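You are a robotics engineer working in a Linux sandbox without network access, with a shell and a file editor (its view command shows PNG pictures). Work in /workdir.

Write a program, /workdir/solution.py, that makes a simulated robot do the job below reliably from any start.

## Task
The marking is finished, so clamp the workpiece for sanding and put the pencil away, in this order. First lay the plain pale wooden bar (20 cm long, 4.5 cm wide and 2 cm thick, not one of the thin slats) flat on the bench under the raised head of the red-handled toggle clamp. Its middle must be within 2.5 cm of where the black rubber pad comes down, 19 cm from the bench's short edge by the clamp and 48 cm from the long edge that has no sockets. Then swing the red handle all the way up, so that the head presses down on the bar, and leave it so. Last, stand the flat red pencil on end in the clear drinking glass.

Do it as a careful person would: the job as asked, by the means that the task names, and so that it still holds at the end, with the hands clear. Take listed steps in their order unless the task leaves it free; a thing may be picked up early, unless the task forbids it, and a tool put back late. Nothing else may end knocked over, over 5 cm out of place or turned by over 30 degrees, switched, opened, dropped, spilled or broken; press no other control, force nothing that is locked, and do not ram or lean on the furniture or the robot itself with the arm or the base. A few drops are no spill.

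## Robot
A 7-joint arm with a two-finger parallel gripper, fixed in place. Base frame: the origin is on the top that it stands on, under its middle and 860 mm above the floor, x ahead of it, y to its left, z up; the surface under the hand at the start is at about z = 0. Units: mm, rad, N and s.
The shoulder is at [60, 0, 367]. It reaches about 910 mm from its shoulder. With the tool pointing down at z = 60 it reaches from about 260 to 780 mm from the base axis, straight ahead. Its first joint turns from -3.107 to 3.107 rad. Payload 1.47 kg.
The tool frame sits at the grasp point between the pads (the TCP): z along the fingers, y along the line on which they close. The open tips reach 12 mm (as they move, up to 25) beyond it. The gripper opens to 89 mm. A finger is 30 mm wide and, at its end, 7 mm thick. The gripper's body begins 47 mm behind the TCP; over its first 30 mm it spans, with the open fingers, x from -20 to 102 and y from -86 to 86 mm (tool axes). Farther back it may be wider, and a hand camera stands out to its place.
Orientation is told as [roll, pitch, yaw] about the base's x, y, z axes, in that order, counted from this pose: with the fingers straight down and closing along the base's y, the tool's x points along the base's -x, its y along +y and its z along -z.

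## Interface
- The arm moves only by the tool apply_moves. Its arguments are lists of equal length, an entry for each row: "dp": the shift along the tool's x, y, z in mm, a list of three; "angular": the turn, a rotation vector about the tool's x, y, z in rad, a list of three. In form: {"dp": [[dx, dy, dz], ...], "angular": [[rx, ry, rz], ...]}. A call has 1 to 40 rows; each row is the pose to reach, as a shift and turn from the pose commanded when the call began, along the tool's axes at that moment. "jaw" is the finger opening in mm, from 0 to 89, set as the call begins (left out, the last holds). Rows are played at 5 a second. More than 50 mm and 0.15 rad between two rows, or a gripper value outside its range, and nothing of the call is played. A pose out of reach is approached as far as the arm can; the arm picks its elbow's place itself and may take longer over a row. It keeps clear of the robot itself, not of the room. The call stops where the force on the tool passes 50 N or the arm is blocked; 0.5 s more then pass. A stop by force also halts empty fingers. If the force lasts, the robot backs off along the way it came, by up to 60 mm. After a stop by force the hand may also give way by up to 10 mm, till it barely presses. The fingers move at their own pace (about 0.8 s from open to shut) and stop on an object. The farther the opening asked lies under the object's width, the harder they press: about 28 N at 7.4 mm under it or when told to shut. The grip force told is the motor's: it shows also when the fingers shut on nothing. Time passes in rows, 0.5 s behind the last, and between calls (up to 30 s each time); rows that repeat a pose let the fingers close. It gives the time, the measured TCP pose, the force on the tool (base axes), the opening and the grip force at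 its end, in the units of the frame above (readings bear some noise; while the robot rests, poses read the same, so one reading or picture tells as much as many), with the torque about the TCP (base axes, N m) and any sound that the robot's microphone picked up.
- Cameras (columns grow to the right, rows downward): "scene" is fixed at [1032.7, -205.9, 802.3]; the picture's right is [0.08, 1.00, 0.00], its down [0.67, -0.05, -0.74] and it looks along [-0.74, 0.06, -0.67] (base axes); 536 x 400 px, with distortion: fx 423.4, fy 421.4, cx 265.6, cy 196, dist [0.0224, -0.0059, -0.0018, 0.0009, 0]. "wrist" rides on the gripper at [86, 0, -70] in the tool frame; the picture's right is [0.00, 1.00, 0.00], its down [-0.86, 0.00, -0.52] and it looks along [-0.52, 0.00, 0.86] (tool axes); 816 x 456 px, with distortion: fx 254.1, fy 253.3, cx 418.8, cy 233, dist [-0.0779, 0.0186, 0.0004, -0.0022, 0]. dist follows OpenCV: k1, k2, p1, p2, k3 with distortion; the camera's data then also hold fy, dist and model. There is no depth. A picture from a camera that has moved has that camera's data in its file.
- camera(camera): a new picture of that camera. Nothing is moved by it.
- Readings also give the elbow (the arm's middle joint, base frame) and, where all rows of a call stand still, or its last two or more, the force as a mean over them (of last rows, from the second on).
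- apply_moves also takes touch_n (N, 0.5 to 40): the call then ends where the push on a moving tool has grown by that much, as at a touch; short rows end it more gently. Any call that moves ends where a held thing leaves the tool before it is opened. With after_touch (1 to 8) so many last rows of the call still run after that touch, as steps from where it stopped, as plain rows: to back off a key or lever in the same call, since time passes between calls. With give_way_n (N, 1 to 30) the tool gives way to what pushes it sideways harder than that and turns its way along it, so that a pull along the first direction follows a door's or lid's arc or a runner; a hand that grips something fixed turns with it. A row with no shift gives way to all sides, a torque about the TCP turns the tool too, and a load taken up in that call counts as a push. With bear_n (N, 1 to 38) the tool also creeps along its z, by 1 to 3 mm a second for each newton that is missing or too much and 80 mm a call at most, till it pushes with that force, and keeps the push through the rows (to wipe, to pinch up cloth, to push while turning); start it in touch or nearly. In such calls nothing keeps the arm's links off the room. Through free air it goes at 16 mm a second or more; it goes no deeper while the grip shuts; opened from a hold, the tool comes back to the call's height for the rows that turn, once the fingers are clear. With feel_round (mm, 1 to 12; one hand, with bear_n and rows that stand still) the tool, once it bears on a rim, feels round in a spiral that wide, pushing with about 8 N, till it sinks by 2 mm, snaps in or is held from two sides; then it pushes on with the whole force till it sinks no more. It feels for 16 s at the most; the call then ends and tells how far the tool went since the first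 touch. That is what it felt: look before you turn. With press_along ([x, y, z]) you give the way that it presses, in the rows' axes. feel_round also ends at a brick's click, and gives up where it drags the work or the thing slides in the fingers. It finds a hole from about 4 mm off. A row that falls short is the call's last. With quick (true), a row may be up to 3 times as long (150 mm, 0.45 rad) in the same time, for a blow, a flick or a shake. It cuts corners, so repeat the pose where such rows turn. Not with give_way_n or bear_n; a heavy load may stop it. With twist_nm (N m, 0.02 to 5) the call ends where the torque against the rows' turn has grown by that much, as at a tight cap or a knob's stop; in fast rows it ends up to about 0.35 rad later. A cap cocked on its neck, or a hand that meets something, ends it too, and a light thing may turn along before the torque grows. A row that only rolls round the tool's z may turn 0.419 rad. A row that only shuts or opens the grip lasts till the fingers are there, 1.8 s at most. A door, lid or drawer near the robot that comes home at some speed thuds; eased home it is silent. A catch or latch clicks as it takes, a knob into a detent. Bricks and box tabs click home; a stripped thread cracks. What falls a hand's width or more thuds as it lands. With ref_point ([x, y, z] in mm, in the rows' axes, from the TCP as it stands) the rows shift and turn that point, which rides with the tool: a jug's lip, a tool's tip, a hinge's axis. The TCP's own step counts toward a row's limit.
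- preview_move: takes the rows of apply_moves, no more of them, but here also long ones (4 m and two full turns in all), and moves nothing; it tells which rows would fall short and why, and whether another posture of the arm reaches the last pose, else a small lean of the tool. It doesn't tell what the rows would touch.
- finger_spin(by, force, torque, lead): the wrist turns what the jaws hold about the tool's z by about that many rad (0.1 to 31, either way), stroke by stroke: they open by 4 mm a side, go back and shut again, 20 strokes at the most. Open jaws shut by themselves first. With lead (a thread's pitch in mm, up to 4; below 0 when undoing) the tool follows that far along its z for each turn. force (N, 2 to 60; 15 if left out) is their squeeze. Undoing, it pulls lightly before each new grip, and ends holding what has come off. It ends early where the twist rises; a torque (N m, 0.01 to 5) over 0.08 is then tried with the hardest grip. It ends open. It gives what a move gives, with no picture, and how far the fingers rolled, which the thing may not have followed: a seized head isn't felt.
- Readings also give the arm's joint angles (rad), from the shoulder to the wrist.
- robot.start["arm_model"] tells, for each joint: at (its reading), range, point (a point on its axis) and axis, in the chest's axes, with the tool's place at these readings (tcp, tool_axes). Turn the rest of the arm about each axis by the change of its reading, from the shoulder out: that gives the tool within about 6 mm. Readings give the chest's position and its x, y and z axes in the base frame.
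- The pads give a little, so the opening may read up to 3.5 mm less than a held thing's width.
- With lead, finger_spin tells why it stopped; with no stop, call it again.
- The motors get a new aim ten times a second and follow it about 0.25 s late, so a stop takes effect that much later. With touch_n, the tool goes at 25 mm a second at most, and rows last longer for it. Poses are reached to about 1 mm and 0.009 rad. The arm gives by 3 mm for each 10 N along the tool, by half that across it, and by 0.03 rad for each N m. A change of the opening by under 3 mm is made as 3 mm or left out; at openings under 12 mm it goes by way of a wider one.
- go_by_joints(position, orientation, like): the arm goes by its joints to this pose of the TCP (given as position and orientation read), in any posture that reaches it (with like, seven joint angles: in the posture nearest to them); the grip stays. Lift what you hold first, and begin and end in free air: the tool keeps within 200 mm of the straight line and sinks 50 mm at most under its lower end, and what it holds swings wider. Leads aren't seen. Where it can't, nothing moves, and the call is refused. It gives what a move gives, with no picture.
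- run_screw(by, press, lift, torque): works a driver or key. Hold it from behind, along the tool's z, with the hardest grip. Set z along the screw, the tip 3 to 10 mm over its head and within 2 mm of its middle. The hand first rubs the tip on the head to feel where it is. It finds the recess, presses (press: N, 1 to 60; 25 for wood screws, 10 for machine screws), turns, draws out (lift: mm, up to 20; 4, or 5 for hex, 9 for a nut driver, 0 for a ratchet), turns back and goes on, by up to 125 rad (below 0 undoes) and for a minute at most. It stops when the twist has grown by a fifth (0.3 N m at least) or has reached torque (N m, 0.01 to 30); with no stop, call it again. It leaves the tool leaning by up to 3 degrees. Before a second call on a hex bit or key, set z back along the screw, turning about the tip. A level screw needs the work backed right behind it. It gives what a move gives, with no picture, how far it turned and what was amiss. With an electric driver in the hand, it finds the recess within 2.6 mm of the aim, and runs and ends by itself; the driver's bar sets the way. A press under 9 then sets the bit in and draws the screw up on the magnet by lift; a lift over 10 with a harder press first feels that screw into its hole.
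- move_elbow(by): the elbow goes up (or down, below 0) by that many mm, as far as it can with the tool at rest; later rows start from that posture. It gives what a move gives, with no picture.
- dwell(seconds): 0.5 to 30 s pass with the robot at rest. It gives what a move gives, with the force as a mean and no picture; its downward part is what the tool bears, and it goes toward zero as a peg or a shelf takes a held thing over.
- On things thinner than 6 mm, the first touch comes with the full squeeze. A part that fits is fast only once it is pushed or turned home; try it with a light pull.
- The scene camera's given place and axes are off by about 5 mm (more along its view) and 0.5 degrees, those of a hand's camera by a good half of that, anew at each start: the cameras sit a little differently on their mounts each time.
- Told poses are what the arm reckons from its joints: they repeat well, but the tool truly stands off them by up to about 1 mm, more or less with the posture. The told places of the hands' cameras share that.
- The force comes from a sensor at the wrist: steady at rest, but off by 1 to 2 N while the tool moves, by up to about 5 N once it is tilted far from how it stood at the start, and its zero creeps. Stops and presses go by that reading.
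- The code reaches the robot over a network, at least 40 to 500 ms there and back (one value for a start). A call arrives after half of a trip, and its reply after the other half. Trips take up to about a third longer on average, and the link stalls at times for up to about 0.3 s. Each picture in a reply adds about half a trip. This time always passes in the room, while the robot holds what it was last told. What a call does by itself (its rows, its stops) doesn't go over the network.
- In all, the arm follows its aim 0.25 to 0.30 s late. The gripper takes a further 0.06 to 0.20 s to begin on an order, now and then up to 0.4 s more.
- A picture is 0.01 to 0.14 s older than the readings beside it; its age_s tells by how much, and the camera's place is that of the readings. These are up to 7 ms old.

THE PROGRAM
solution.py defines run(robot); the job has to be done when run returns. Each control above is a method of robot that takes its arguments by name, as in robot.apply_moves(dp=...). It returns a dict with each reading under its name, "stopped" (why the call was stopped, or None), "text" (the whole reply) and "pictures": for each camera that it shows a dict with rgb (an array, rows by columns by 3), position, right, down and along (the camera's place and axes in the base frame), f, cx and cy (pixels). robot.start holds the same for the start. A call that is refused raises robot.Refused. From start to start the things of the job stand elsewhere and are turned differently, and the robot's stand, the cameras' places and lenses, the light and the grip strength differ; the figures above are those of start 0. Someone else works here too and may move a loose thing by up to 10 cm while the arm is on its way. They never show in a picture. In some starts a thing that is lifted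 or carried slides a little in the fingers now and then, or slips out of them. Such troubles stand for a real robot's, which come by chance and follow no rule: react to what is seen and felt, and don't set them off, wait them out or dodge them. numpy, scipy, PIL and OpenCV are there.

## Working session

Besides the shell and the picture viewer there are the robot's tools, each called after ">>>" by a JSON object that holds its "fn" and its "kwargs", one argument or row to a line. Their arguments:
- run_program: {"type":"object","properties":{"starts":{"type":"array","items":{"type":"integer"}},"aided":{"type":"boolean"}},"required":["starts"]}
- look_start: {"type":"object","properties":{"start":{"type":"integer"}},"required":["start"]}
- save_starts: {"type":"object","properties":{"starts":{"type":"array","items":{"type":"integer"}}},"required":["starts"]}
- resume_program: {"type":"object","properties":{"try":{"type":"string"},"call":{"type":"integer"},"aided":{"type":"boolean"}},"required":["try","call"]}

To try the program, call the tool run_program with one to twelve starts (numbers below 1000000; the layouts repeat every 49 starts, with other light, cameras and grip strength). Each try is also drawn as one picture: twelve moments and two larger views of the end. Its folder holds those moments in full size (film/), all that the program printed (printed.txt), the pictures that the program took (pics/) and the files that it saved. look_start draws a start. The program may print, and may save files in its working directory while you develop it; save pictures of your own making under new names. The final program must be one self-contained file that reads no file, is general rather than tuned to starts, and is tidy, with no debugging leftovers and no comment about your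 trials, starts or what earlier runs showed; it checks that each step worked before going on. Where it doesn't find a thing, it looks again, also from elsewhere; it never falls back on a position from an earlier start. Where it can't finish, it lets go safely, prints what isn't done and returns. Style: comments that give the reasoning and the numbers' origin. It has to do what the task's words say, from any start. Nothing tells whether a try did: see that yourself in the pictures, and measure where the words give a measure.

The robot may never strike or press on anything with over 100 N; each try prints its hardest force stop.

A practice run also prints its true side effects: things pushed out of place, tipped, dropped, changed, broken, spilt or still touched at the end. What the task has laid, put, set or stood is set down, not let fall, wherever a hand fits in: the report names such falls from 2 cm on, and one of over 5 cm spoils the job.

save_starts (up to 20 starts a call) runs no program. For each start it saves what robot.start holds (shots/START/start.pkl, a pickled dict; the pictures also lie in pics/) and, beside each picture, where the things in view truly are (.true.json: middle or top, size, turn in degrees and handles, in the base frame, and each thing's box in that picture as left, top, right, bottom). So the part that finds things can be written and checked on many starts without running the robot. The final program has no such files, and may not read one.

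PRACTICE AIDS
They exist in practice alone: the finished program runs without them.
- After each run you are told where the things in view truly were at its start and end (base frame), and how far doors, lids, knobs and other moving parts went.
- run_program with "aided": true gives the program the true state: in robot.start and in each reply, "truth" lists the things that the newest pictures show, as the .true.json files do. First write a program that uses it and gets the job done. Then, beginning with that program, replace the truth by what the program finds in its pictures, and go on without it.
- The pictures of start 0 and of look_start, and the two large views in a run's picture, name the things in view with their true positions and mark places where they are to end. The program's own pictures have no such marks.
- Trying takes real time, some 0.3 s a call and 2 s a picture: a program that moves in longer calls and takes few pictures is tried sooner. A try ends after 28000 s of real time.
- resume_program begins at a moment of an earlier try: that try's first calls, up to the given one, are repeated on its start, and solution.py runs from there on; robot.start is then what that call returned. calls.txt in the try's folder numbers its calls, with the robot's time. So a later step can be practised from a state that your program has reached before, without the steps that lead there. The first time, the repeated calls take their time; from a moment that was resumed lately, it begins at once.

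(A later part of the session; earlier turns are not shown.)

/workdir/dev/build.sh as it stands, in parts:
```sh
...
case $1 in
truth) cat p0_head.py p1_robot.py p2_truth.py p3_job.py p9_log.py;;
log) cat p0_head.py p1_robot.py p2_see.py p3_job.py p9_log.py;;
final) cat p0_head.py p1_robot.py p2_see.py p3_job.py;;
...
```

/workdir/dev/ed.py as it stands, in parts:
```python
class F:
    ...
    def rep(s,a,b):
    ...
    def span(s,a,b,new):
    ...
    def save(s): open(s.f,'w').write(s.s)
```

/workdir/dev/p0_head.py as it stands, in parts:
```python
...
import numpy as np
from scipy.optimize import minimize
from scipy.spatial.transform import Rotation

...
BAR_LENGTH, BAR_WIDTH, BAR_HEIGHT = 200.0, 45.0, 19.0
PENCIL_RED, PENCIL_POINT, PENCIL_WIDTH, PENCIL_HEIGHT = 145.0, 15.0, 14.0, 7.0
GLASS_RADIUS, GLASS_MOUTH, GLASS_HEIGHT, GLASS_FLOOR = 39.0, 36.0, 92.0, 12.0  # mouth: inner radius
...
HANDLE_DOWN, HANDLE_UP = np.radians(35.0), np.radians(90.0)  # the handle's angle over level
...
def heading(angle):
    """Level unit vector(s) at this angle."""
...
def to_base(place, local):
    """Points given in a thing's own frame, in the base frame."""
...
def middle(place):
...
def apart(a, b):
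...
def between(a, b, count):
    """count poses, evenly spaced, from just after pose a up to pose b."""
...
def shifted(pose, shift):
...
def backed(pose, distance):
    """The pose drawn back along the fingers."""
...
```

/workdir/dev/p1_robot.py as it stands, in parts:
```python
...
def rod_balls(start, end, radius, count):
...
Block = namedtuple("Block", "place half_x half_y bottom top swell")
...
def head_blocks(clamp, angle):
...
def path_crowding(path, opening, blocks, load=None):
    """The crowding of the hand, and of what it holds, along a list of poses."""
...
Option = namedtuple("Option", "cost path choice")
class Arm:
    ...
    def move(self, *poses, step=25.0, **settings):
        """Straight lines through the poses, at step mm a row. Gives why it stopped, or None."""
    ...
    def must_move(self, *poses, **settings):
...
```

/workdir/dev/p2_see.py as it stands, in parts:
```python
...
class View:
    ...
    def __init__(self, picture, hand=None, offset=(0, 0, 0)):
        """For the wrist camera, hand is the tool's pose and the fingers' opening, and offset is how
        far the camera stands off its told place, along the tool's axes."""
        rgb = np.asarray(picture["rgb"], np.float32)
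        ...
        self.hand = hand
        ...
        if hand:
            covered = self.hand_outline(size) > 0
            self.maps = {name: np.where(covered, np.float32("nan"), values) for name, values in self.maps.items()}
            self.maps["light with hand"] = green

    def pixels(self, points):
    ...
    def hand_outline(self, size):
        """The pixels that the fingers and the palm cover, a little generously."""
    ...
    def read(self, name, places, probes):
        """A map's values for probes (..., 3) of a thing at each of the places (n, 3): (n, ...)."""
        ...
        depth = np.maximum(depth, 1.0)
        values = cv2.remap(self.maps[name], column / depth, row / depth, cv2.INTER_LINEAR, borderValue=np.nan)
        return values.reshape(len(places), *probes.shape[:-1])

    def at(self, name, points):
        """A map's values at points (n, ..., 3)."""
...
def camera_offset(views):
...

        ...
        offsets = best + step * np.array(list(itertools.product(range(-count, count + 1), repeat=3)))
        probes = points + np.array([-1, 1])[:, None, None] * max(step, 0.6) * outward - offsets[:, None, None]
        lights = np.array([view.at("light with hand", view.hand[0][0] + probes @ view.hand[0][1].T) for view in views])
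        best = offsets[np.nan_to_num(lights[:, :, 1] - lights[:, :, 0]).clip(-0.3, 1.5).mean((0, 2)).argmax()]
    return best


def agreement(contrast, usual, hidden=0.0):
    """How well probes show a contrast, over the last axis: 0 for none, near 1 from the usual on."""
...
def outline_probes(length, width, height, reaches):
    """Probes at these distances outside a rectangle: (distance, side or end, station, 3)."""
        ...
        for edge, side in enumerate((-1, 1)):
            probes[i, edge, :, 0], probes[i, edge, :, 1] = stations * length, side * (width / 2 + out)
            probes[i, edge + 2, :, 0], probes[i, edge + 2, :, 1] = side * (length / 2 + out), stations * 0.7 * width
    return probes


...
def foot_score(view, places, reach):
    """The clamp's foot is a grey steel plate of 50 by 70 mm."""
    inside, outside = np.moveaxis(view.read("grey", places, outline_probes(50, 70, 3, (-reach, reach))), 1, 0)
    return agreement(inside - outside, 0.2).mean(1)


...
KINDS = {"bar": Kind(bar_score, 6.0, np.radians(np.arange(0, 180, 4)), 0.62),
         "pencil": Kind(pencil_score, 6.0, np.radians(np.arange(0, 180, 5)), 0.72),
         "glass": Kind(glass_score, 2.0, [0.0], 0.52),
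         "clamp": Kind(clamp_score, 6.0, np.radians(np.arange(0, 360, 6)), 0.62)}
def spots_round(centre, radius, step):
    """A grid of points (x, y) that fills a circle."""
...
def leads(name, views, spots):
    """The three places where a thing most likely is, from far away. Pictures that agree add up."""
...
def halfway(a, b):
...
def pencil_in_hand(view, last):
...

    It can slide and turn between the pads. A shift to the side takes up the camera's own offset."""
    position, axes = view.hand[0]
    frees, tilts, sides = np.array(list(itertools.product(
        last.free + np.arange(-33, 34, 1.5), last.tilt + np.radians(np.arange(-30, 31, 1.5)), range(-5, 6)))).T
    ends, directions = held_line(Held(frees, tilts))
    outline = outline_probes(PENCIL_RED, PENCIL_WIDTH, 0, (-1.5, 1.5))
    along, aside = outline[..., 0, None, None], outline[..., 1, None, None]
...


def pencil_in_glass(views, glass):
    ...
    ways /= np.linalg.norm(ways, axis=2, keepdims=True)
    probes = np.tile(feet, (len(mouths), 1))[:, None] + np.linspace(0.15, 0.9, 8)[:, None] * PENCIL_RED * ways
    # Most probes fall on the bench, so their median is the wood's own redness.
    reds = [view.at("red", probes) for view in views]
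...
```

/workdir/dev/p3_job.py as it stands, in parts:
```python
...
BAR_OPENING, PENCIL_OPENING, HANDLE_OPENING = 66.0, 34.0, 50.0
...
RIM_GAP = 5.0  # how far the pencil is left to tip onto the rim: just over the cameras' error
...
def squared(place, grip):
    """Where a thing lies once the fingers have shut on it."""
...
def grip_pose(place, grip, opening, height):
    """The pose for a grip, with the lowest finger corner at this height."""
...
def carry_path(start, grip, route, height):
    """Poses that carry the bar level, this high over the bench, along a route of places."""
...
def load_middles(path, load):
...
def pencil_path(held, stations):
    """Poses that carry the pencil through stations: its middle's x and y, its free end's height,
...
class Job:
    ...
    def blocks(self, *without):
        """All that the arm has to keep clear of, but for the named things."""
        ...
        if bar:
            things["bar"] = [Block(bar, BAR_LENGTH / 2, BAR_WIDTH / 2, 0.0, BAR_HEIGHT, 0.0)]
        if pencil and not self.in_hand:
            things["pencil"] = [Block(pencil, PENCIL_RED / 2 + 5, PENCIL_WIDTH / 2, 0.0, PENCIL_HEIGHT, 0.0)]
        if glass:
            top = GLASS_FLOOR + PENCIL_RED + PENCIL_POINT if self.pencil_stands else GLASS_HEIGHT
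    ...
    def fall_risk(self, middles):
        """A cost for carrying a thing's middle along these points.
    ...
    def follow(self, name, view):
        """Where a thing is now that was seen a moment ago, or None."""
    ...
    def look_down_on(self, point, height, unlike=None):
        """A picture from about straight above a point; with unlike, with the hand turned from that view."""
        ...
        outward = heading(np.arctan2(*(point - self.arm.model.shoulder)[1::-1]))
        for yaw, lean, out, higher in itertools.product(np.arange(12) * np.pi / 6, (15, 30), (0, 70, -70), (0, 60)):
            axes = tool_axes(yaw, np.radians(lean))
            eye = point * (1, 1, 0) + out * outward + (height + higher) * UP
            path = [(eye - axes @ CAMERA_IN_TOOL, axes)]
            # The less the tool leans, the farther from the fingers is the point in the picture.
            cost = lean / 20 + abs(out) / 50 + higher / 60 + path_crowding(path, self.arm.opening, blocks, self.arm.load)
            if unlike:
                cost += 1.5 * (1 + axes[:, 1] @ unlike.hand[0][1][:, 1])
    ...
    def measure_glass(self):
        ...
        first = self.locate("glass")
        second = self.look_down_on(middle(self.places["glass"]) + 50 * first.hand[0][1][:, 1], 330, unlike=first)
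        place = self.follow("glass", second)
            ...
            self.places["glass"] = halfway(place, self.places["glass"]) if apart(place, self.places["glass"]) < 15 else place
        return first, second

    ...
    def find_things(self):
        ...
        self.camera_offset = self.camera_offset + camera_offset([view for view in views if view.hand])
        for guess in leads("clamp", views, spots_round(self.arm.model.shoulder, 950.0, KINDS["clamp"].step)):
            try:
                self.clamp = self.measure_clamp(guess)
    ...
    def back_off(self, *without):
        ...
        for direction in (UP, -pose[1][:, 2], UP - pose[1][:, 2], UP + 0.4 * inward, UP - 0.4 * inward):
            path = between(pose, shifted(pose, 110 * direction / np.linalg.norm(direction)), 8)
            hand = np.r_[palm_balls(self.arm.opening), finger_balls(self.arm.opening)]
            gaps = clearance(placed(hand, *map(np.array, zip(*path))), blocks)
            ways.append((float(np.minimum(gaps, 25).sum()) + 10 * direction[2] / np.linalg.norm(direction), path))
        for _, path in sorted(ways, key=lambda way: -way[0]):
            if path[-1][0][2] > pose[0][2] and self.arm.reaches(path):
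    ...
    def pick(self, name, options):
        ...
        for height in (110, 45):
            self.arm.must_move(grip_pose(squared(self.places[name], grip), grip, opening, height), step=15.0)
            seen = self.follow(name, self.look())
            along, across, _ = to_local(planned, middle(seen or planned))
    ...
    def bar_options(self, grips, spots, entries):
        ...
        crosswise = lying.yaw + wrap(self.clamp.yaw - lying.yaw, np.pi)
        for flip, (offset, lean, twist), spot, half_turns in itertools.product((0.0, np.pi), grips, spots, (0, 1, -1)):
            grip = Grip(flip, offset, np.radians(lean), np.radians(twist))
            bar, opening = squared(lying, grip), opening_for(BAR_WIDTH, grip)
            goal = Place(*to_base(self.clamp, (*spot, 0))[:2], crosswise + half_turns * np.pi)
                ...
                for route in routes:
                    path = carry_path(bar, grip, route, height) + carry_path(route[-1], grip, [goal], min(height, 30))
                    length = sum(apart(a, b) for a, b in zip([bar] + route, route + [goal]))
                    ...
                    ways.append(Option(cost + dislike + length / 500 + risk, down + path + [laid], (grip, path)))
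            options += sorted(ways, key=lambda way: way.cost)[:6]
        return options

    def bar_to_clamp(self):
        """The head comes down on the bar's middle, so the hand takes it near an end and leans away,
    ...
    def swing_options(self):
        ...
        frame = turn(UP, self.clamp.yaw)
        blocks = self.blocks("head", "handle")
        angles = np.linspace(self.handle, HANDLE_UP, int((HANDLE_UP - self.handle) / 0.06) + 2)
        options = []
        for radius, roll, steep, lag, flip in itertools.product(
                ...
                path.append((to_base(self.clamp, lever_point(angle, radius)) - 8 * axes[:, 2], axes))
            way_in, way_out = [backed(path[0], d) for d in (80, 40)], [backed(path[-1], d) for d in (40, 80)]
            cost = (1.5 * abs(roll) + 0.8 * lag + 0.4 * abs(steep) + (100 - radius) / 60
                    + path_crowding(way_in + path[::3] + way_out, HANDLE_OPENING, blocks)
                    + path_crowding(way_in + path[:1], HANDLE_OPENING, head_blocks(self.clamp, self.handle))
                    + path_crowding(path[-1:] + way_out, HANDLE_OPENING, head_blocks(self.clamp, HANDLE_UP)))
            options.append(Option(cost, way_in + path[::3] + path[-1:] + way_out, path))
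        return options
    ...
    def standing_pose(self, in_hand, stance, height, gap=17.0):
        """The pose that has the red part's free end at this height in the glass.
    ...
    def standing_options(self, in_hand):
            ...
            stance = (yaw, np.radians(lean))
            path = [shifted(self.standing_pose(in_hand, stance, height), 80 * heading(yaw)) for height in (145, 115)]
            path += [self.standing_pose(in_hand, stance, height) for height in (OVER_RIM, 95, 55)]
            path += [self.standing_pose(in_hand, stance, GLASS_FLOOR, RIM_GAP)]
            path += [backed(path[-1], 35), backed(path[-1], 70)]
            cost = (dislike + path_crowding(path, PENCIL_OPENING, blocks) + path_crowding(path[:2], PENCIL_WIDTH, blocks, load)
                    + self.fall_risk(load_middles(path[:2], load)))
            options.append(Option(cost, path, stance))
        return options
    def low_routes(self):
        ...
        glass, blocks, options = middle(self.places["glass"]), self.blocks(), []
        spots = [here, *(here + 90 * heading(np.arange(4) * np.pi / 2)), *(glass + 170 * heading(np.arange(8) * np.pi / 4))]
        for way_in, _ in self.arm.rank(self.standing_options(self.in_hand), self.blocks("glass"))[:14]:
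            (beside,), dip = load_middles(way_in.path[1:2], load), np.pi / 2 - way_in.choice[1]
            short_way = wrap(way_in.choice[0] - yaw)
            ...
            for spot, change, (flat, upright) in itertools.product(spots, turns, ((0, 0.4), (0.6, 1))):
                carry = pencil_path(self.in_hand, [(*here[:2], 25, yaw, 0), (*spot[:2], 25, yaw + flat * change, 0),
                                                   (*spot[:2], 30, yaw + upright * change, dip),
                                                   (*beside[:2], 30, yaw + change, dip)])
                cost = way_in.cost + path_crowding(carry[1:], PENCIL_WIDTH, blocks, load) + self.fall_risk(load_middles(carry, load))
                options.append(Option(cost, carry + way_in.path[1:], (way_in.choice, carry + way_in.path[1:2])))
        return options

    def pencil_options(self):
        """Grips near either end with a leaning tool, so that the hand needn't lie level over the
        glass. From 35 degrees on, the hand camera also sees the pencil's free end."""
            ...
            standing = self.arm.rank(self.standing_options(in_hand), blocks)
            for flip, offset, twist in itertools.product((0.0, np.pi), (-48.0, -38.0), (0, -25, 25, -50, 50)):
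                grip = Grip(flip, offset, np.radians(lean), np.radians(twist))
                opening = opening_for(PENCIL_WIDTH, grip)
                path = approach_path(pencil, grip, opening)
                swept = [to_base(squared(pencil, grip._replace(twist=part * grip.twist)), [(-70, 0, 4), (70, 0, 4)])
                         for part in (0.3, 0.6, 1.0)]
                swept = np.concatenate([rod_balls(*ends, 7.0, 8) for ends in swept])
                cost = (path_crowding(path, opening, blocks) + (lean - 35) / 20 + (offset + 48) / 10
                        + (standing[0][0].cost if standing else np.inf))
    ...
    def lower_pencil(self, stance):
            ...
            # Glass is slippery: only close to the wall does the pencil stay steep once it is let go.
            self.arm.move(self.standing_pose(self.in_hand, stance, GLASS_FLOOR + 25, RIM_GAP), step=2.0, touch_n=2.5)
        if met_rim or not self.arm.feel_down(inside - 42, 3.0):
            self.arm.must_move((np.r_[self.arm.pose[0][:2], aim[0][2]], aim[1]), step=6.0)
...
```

```bash
cd /workdir/dev; cp p0_head.py p0_head.v1; cp p1_robot.py p1_robot.v1; python3 - <<'EOF'
from ed import F
F('p0_head.py').rep('from scipy.optimize import minimize\n','').save()

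f=F('p2_see.py')
f.rep('''            covered = self.hand_outline(size) > 0
            self.maps = {name: np.where(covered, np.float32("nan"), values) for name, values in self.maps.items()}
''','''            covered = self.hand_outline(size) > 0
            for values in self.maps.values():
                values[covered] = np.nan
''')
f.rep('''        values = cv2.remap(self.maps[name], column / depth, row / depth, cv2.INTER_LINEAR, borderValue=np.nan)
''','''        values = cv2.remap(self.maps[name], column / depth, row / depth, cv2.INTER_LINEAR,
                           borderValue=np.nan)
''')
f.span('''        probes = points + np.array([-1, 1])[:, None, None] * max''','''    return best


def agreement''','''        pairs = points + np.array([-1, 1])[:, None, None] * max(step, 0.6) * outward
        probes = pairs - offsets[:, None, None]
        lights = np.array([view.at("light with hand", view.hand[0][0] + probes @ view.hand[0][1].T)
                           for view in views])
        contrast = np.nan_to_num(lights[:, :, 1] - lights[:, :, 0]).clip(-0.3, 1.5)
        best = offsets[contrast.mean((0, 2)).argmax()]
''')
f.rep('''            probes[i, edge, :, 0], probes[i, edge, :, 1] = stations * length, side * (width / 2 + out)
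            probes[i, edge + 2, :, 0], probes[i, edge + 2, :, 1] = side * (length / 2 + out), stations * 0.7 * width
''','''            long_side, end = probes[i, edge], probes[i, edge + 2]
            long_side[:, 0], long_side[:, 1] = stations * length, side * (width / 2 + out)
            end[:, 0], end[:, 1] = side * (length / 2 + out), stations * 0.7 * width
''')
f.rep('''    inside, outside = np.moveaxis(view.read("grey", places, outline_probes(50, 70, 3, (-reach, reach))), 1, 0)
''','''    probes = outline_probes(50, 70, 3, (-reach, reach))
    inside, outside = np.moveaxis(view.read("grey", places, probes), 1, 0)
''')
f.rep('''    frees, tilts, sides = np.array(list(itertools.product(
        last.free + np.arange(-33, 34, 1.5), last.tilt + np.radians(np.arange(-30, 31, 1.5)), range(-5, 6)))).T
''','''    frees, tilts, sides = np.array(list(itertools.product(
        last.free + np.arange(-33, 34, 1.5), last.tilt + np.radians(np.arange(-30, 31, 1.5)),
        range(-5, 6)))).T
''')
f.rep("A shift to the side takes up the camera's own offset.","A shift to the side takes up the camera's error.")
f.rep('''    probes = np.tile(feet, (len(mouths), 1))[:, None] + np.linspace(0.15, 0.9, 8)[:, None] * PENCIL_RED * ways
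''','''    lengths = np.linspace(0.15, 0.9, 8)[:, None] * PENCIL_RED
    probes = np.tile(feet, (len(mouths), 1))[:, None] + lengths * ways
''')
f.save()

f=F('p3_job.py')
f.rep('''            things["pencil"] = [Block(pencil, PENCIL_RED / 2 + 5, PENCIL_WIDTH / 2, 0.0, PENCIL_HEIGHT, 0.0)]
''','''            things["pencil"] = [Block(pencil, PENCIL_RED / 2 + 5, PENCIL_WIDTH / 2, 0, PENCIL_HEIGHT, 0)]
''')
f.rep("[Block(bar, BAR_LENGTH / 2, BAR_WIDTH / 2, 0.0, BAR_HEIGHT, 0.0)]","[Block(bar, BAR_LENGTH / 2, BAR_WIDTH / 2, 0, BAR_HEIGHT, 0)]")
f.rep('''        for yaw, lean, out, higher in itertools.product(np.arange(12) * np.pi / 6, (15, 30), (0, 70, -70), (0, 60)):
''','''        for yaw, lean, out, higher in itertools.product(
                np.arange(12) * np.pi / 6, (15, 30), (0, 70, -70), (0, 60)):
''')
f.rep('''            cost = lean / 20 + abs(out) / 50 + higher / 60 + path_crowding(path, self.arm.opening, blocks, self.arm.load)
''','''            cost = (lean / 20 + abs(out) / 50 + higher / 60
                    + path_crowding(path, self.arm.opening, blocks, self.arm.load))
''')
f.span('''        second = self.look_down_on(middle(self.places["glass"]) + 50''','''        return first, second''','''        before = self.places["glass"]
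        # The second one is from a little aside, so that the two see a pencil in the glass in depth.
        second = self.look_down_on(middle(before) + 50 * first.hand[0][1][:, 1], 330, unlike=first)
        place = self.follow("glass", second)
        if place:
            self.places["glass"] = halfway(place, before) if apart(place, before) < 15 else place
''')
f.rep('''        for guess in leads("clamp", views, spots_round(self.arm.model.shoulder, 950.0, KINDS["clamp"].step)):
''','''        in_reach = spots_round(self.arm.model.shoulder, 950.0, KINDS["clamp"].step)  # the arm's 910 mm
        for guess in leads("clamp", views, in_reach):
''')
f.rep('''            path = between(pose, shifted(pose, 110 * direction / np.linalg.norm(direction)), 8)
''','''            direction = direction / np.linalg.norm(direction)
            path = between(pose, shifted(pose, 110 * direction), 8)
''')
f.rep('''            ways.append((float(np.minimum(gaps, 25).sum()) + 10 * direction[2] / np.linalg.norm(direction), path))
''','''            ways.append((float(np.minimum(gaps, 25).sum()) + 10 * direction[2], path))
''')
f.rep('''            self.arm.must_move(grip_pose(squared(self.places[name], grip), grip, opening, height), step=15.0)
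''','''            over_it = grip_pose(squared(self.places[name], grip), grip, opening, height)
            self.arm.must_move(over_it, step=15.0)
''')
f.rep('''        for flip, (offset, lean, twist), spot, half_turns in itertools.product((0.0, np.pi), grips, spots, (0, 1, -1)):
''','''        for flip, (offset, lean, twist), spot, half_turns in itertools.product(
                (0.0, np.pi), grips, spots, (0, 1, -1)):
''')
f.span('''                    path = carry_path(bar, grip, route, height) + carry''','''            options += sorted(ways''','''                    path = (carry_path(bar, grip, route, height)
                            + carry_path(route[-1], grip, [goal], min(height, 30)))
                    length = sum(apart(a, b) for a, b in zip([bar] + route, route + [goal]))
                    risk = (path_crowding(path[1:], BAR_WIDTH, blocks, load)
                            + self.fall_risk(load_middles(path, load)))
                    ways.append(Option(cost + dislike + length / 500 + risk,
                                       down + path + [laid], (grip, path)))
''')
f.rep('''        blocks = self.blocks("head", "handle")
        angles =''','''        blocks = self.blocks("head", "handle")
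        head_raised, head_down = head_blocks(self.clamp, self.handle), head_blocks(self.clamp, HANDLE_UP)
        angles =''')
f.rep('''            way_in, way_out = [backed(path[0], d) for d in (80, 40)], [backed(path[-1], d) for d in (40, 80)]
''','''            way_in = [backed(path[0], 80), backed(path[0], 40)]
            way_out = [backed(path[-1], 40), backed(path[-1], 80)]
''')
f.rep("HANDLE_OPENING, head_blocks(self.clamp, self.handle))\n","HANDLE_OPENING, head_raised)\n")
f.rep("HANDLE_OPENING, head_blocks(self.clamp, HANDLE_UP)))\n","HANDLE_OPENING, head_down))\n")
f.rep('''            path = [shifted(self.standing_pose(in_hand, stance, height), 80 * heading(yaw)) for height in (145, 115)]
''','''            path = [shifted(self.standing_pose(in_hand, stance, height), 80 * heading(yaw))
                    for height in (145, 115)]
''')
f.rep('''            cost = (dislike + path_crowding(path, PENCIL_OPENING, blocks) + path_crowding(path[:2], PENCIL_WIDTH, blocks, load)
''','''            cost = (dislike + path_crowding(path, PENCIL_OPENING, blocks)
                    + path_crowding(path[:2], PENCIL_WIDTH, blocks, load)
''')
f.rep('''        spots = [here, *(here + 90 * heading(np.arange(4) * np.pi / 2)), *(glass + 170 * heading(np.arange(8) * np.pi / 4))]
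''','''        spots = [here, *(here + 90 * heading(np.arange(4) * np.pi / 2)),
                 *(glass + 170 * heading(np.arange(8) * np.pi / 4))]
''')
f.span('''                carry = pencil_path(self.in_hand, [(*here''','''        return options

    def pencil_options''','''                carry = pencil_path(self.in_hand, [(*here[:2], 25, yaw, 0),
                                                   (*spot[:2], 25, yaw + flat * change, 0),
                                                   (*spot[:2], 30, yaw + upright * change, dip),
                                                   (*beside[:2], 30, yaw + change, dip)])
                cost = (way_in.cost + path_crowding(carry[1:], PENCIL_WIDTH, blocks, load)
                        + self.fall_risk(load_middles(carry, load)))
                options.append(Option(cost, carry + way_in.path[1:],
                                      (way_in.choice, carry + way_in.path[1:2])))
''')
f.rep('''            for flip, offset, twist in itertools.product((0.0, np.pi), (-48.0, -38.0), (0, -25, 25, -50, 50)):
''','''            for flip, offset, twist in itertools.product((0.0, np.pi), (-48, -38), (0, -25, 25, -50, 50)):
''')
f.rep('''                swept = [to_base(squared(pencil, grip._replace(twist=part * grip.twist)), [(-70, 0, 4), (70, 0, 4)])
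                         for part in (0.3, 0.6, 1.0)]
                swept = np.concatenate([rod_balls(*ends, 7.0, 8) for ends in swept])
''','''                # Fingers that come down askew sweep the pencil round, which needs room too.
                turned = [squared(pencil, grip._replace(twist=part * grip.twist)) for part in (0.3, 0.6, 1)]
                swept = np.concatenate([rod_balls(*to_base(place, [(-70, 0, 4), (70, 0, 4)]), 7.0, 8)
                                        for place in turned])
''')
f.rep('''            self.arm.move(self.standing_pose(self.in_hand, stance, GLASS_FLOOR + 25, RIM_GAP), step=2.0, touch_n=2.5)
''','''            by_the_wall = self.standing_pose(self.in_hand, stance, GLASS_FLOOR + 25, RIM_GAP)
            self.arm.move(by_the_wall, step=2.0, touch_n=2.5)
''')
f.save()
EOF
for f in p0_head.py p1_robot.py p2_see.py p3_job.py; do awk -v f=$f 'length>108{print f":"FNR": "$0}' $f; done; ./build.sh log; python3 -m py_compile ../solution.py && echo ok; OMP_NUM_THREADS=1 python3 t_draw.py 020_start14 bar 13 14 16; OMP_NUM_THREADS=1 python3 t_draw.py 020_start27 pencil 25; cat t_res.py
```

```text
ok
13 lay_bar/pick/look at truth 0.62 [-1.1  1.5] | [(0.62, [-1.0, 2.0], 1), (0.57, [-22.0, 114.0], -63), (0.51, [-97.0, 68.0], -69)]
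14 lay_bar/pick/look at truth 0.55 [0.6 2.6] | [(0.6, [-69.0, 68.0], -72), (0.47, [-91.0, 68.0], -66), (0.46, [-85.0, -20.0], -30)]
16 y_bar/locate/see_close/look_down_on/look at truth 0.95 [-2.4  0.5] | [(0.95, [-2.0, 0.0], 0), (0.71, [45.0, 161.0], 89), (0.59, [93.0, 74.0], 77)]
25 encil/locate/see_close/look_down_on/look at truth 0.98 [-0.2 -1.8] | [(0.98, [-0.0, -2.0], 0), (0.97, [-0.0, -2.0], 0), (0.96, [-0.0, -2.0], 2)]
import sys,glob,pickle,os,numpy as np
from common import NAMES
for d in sorted(sum([glob.glob(f'/workdir/runs/{a}*') for a in sys.argv[1:]],[])):
    if not os.path.exists(d+'/end.pkl'): continue
    T=pickle.load(open(d+'/end.pkl','rb')); L=open(d+'/log.txt').read()
    if not T: print(os.path.basename(d),'no truth'); continue
    c=T[NAMES['cl']]; a=np.array(c['axis'][:2]); R=np.array([a,[-a[1],a[0]]]); b=R@(np.array(T[NAMES['bar']]['centre'][:2])-c['pivot'][:2])-(0,-80)
    p=T[NAMES['pen']]
    print(os.path.basename(d),'bar',b.round(),'lever',c['now'],'pen tilt',p.get('tilt'),p.get('foot_top_z'),'remeasure' if 'stand_pencil/travel_to_glass' in L else '','highcarry' if 'carry_pencil/travel_to_glass' in L else '','surveys',L.count('survey/look PIC'),'preview',L.count('PREVIEW'))
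```

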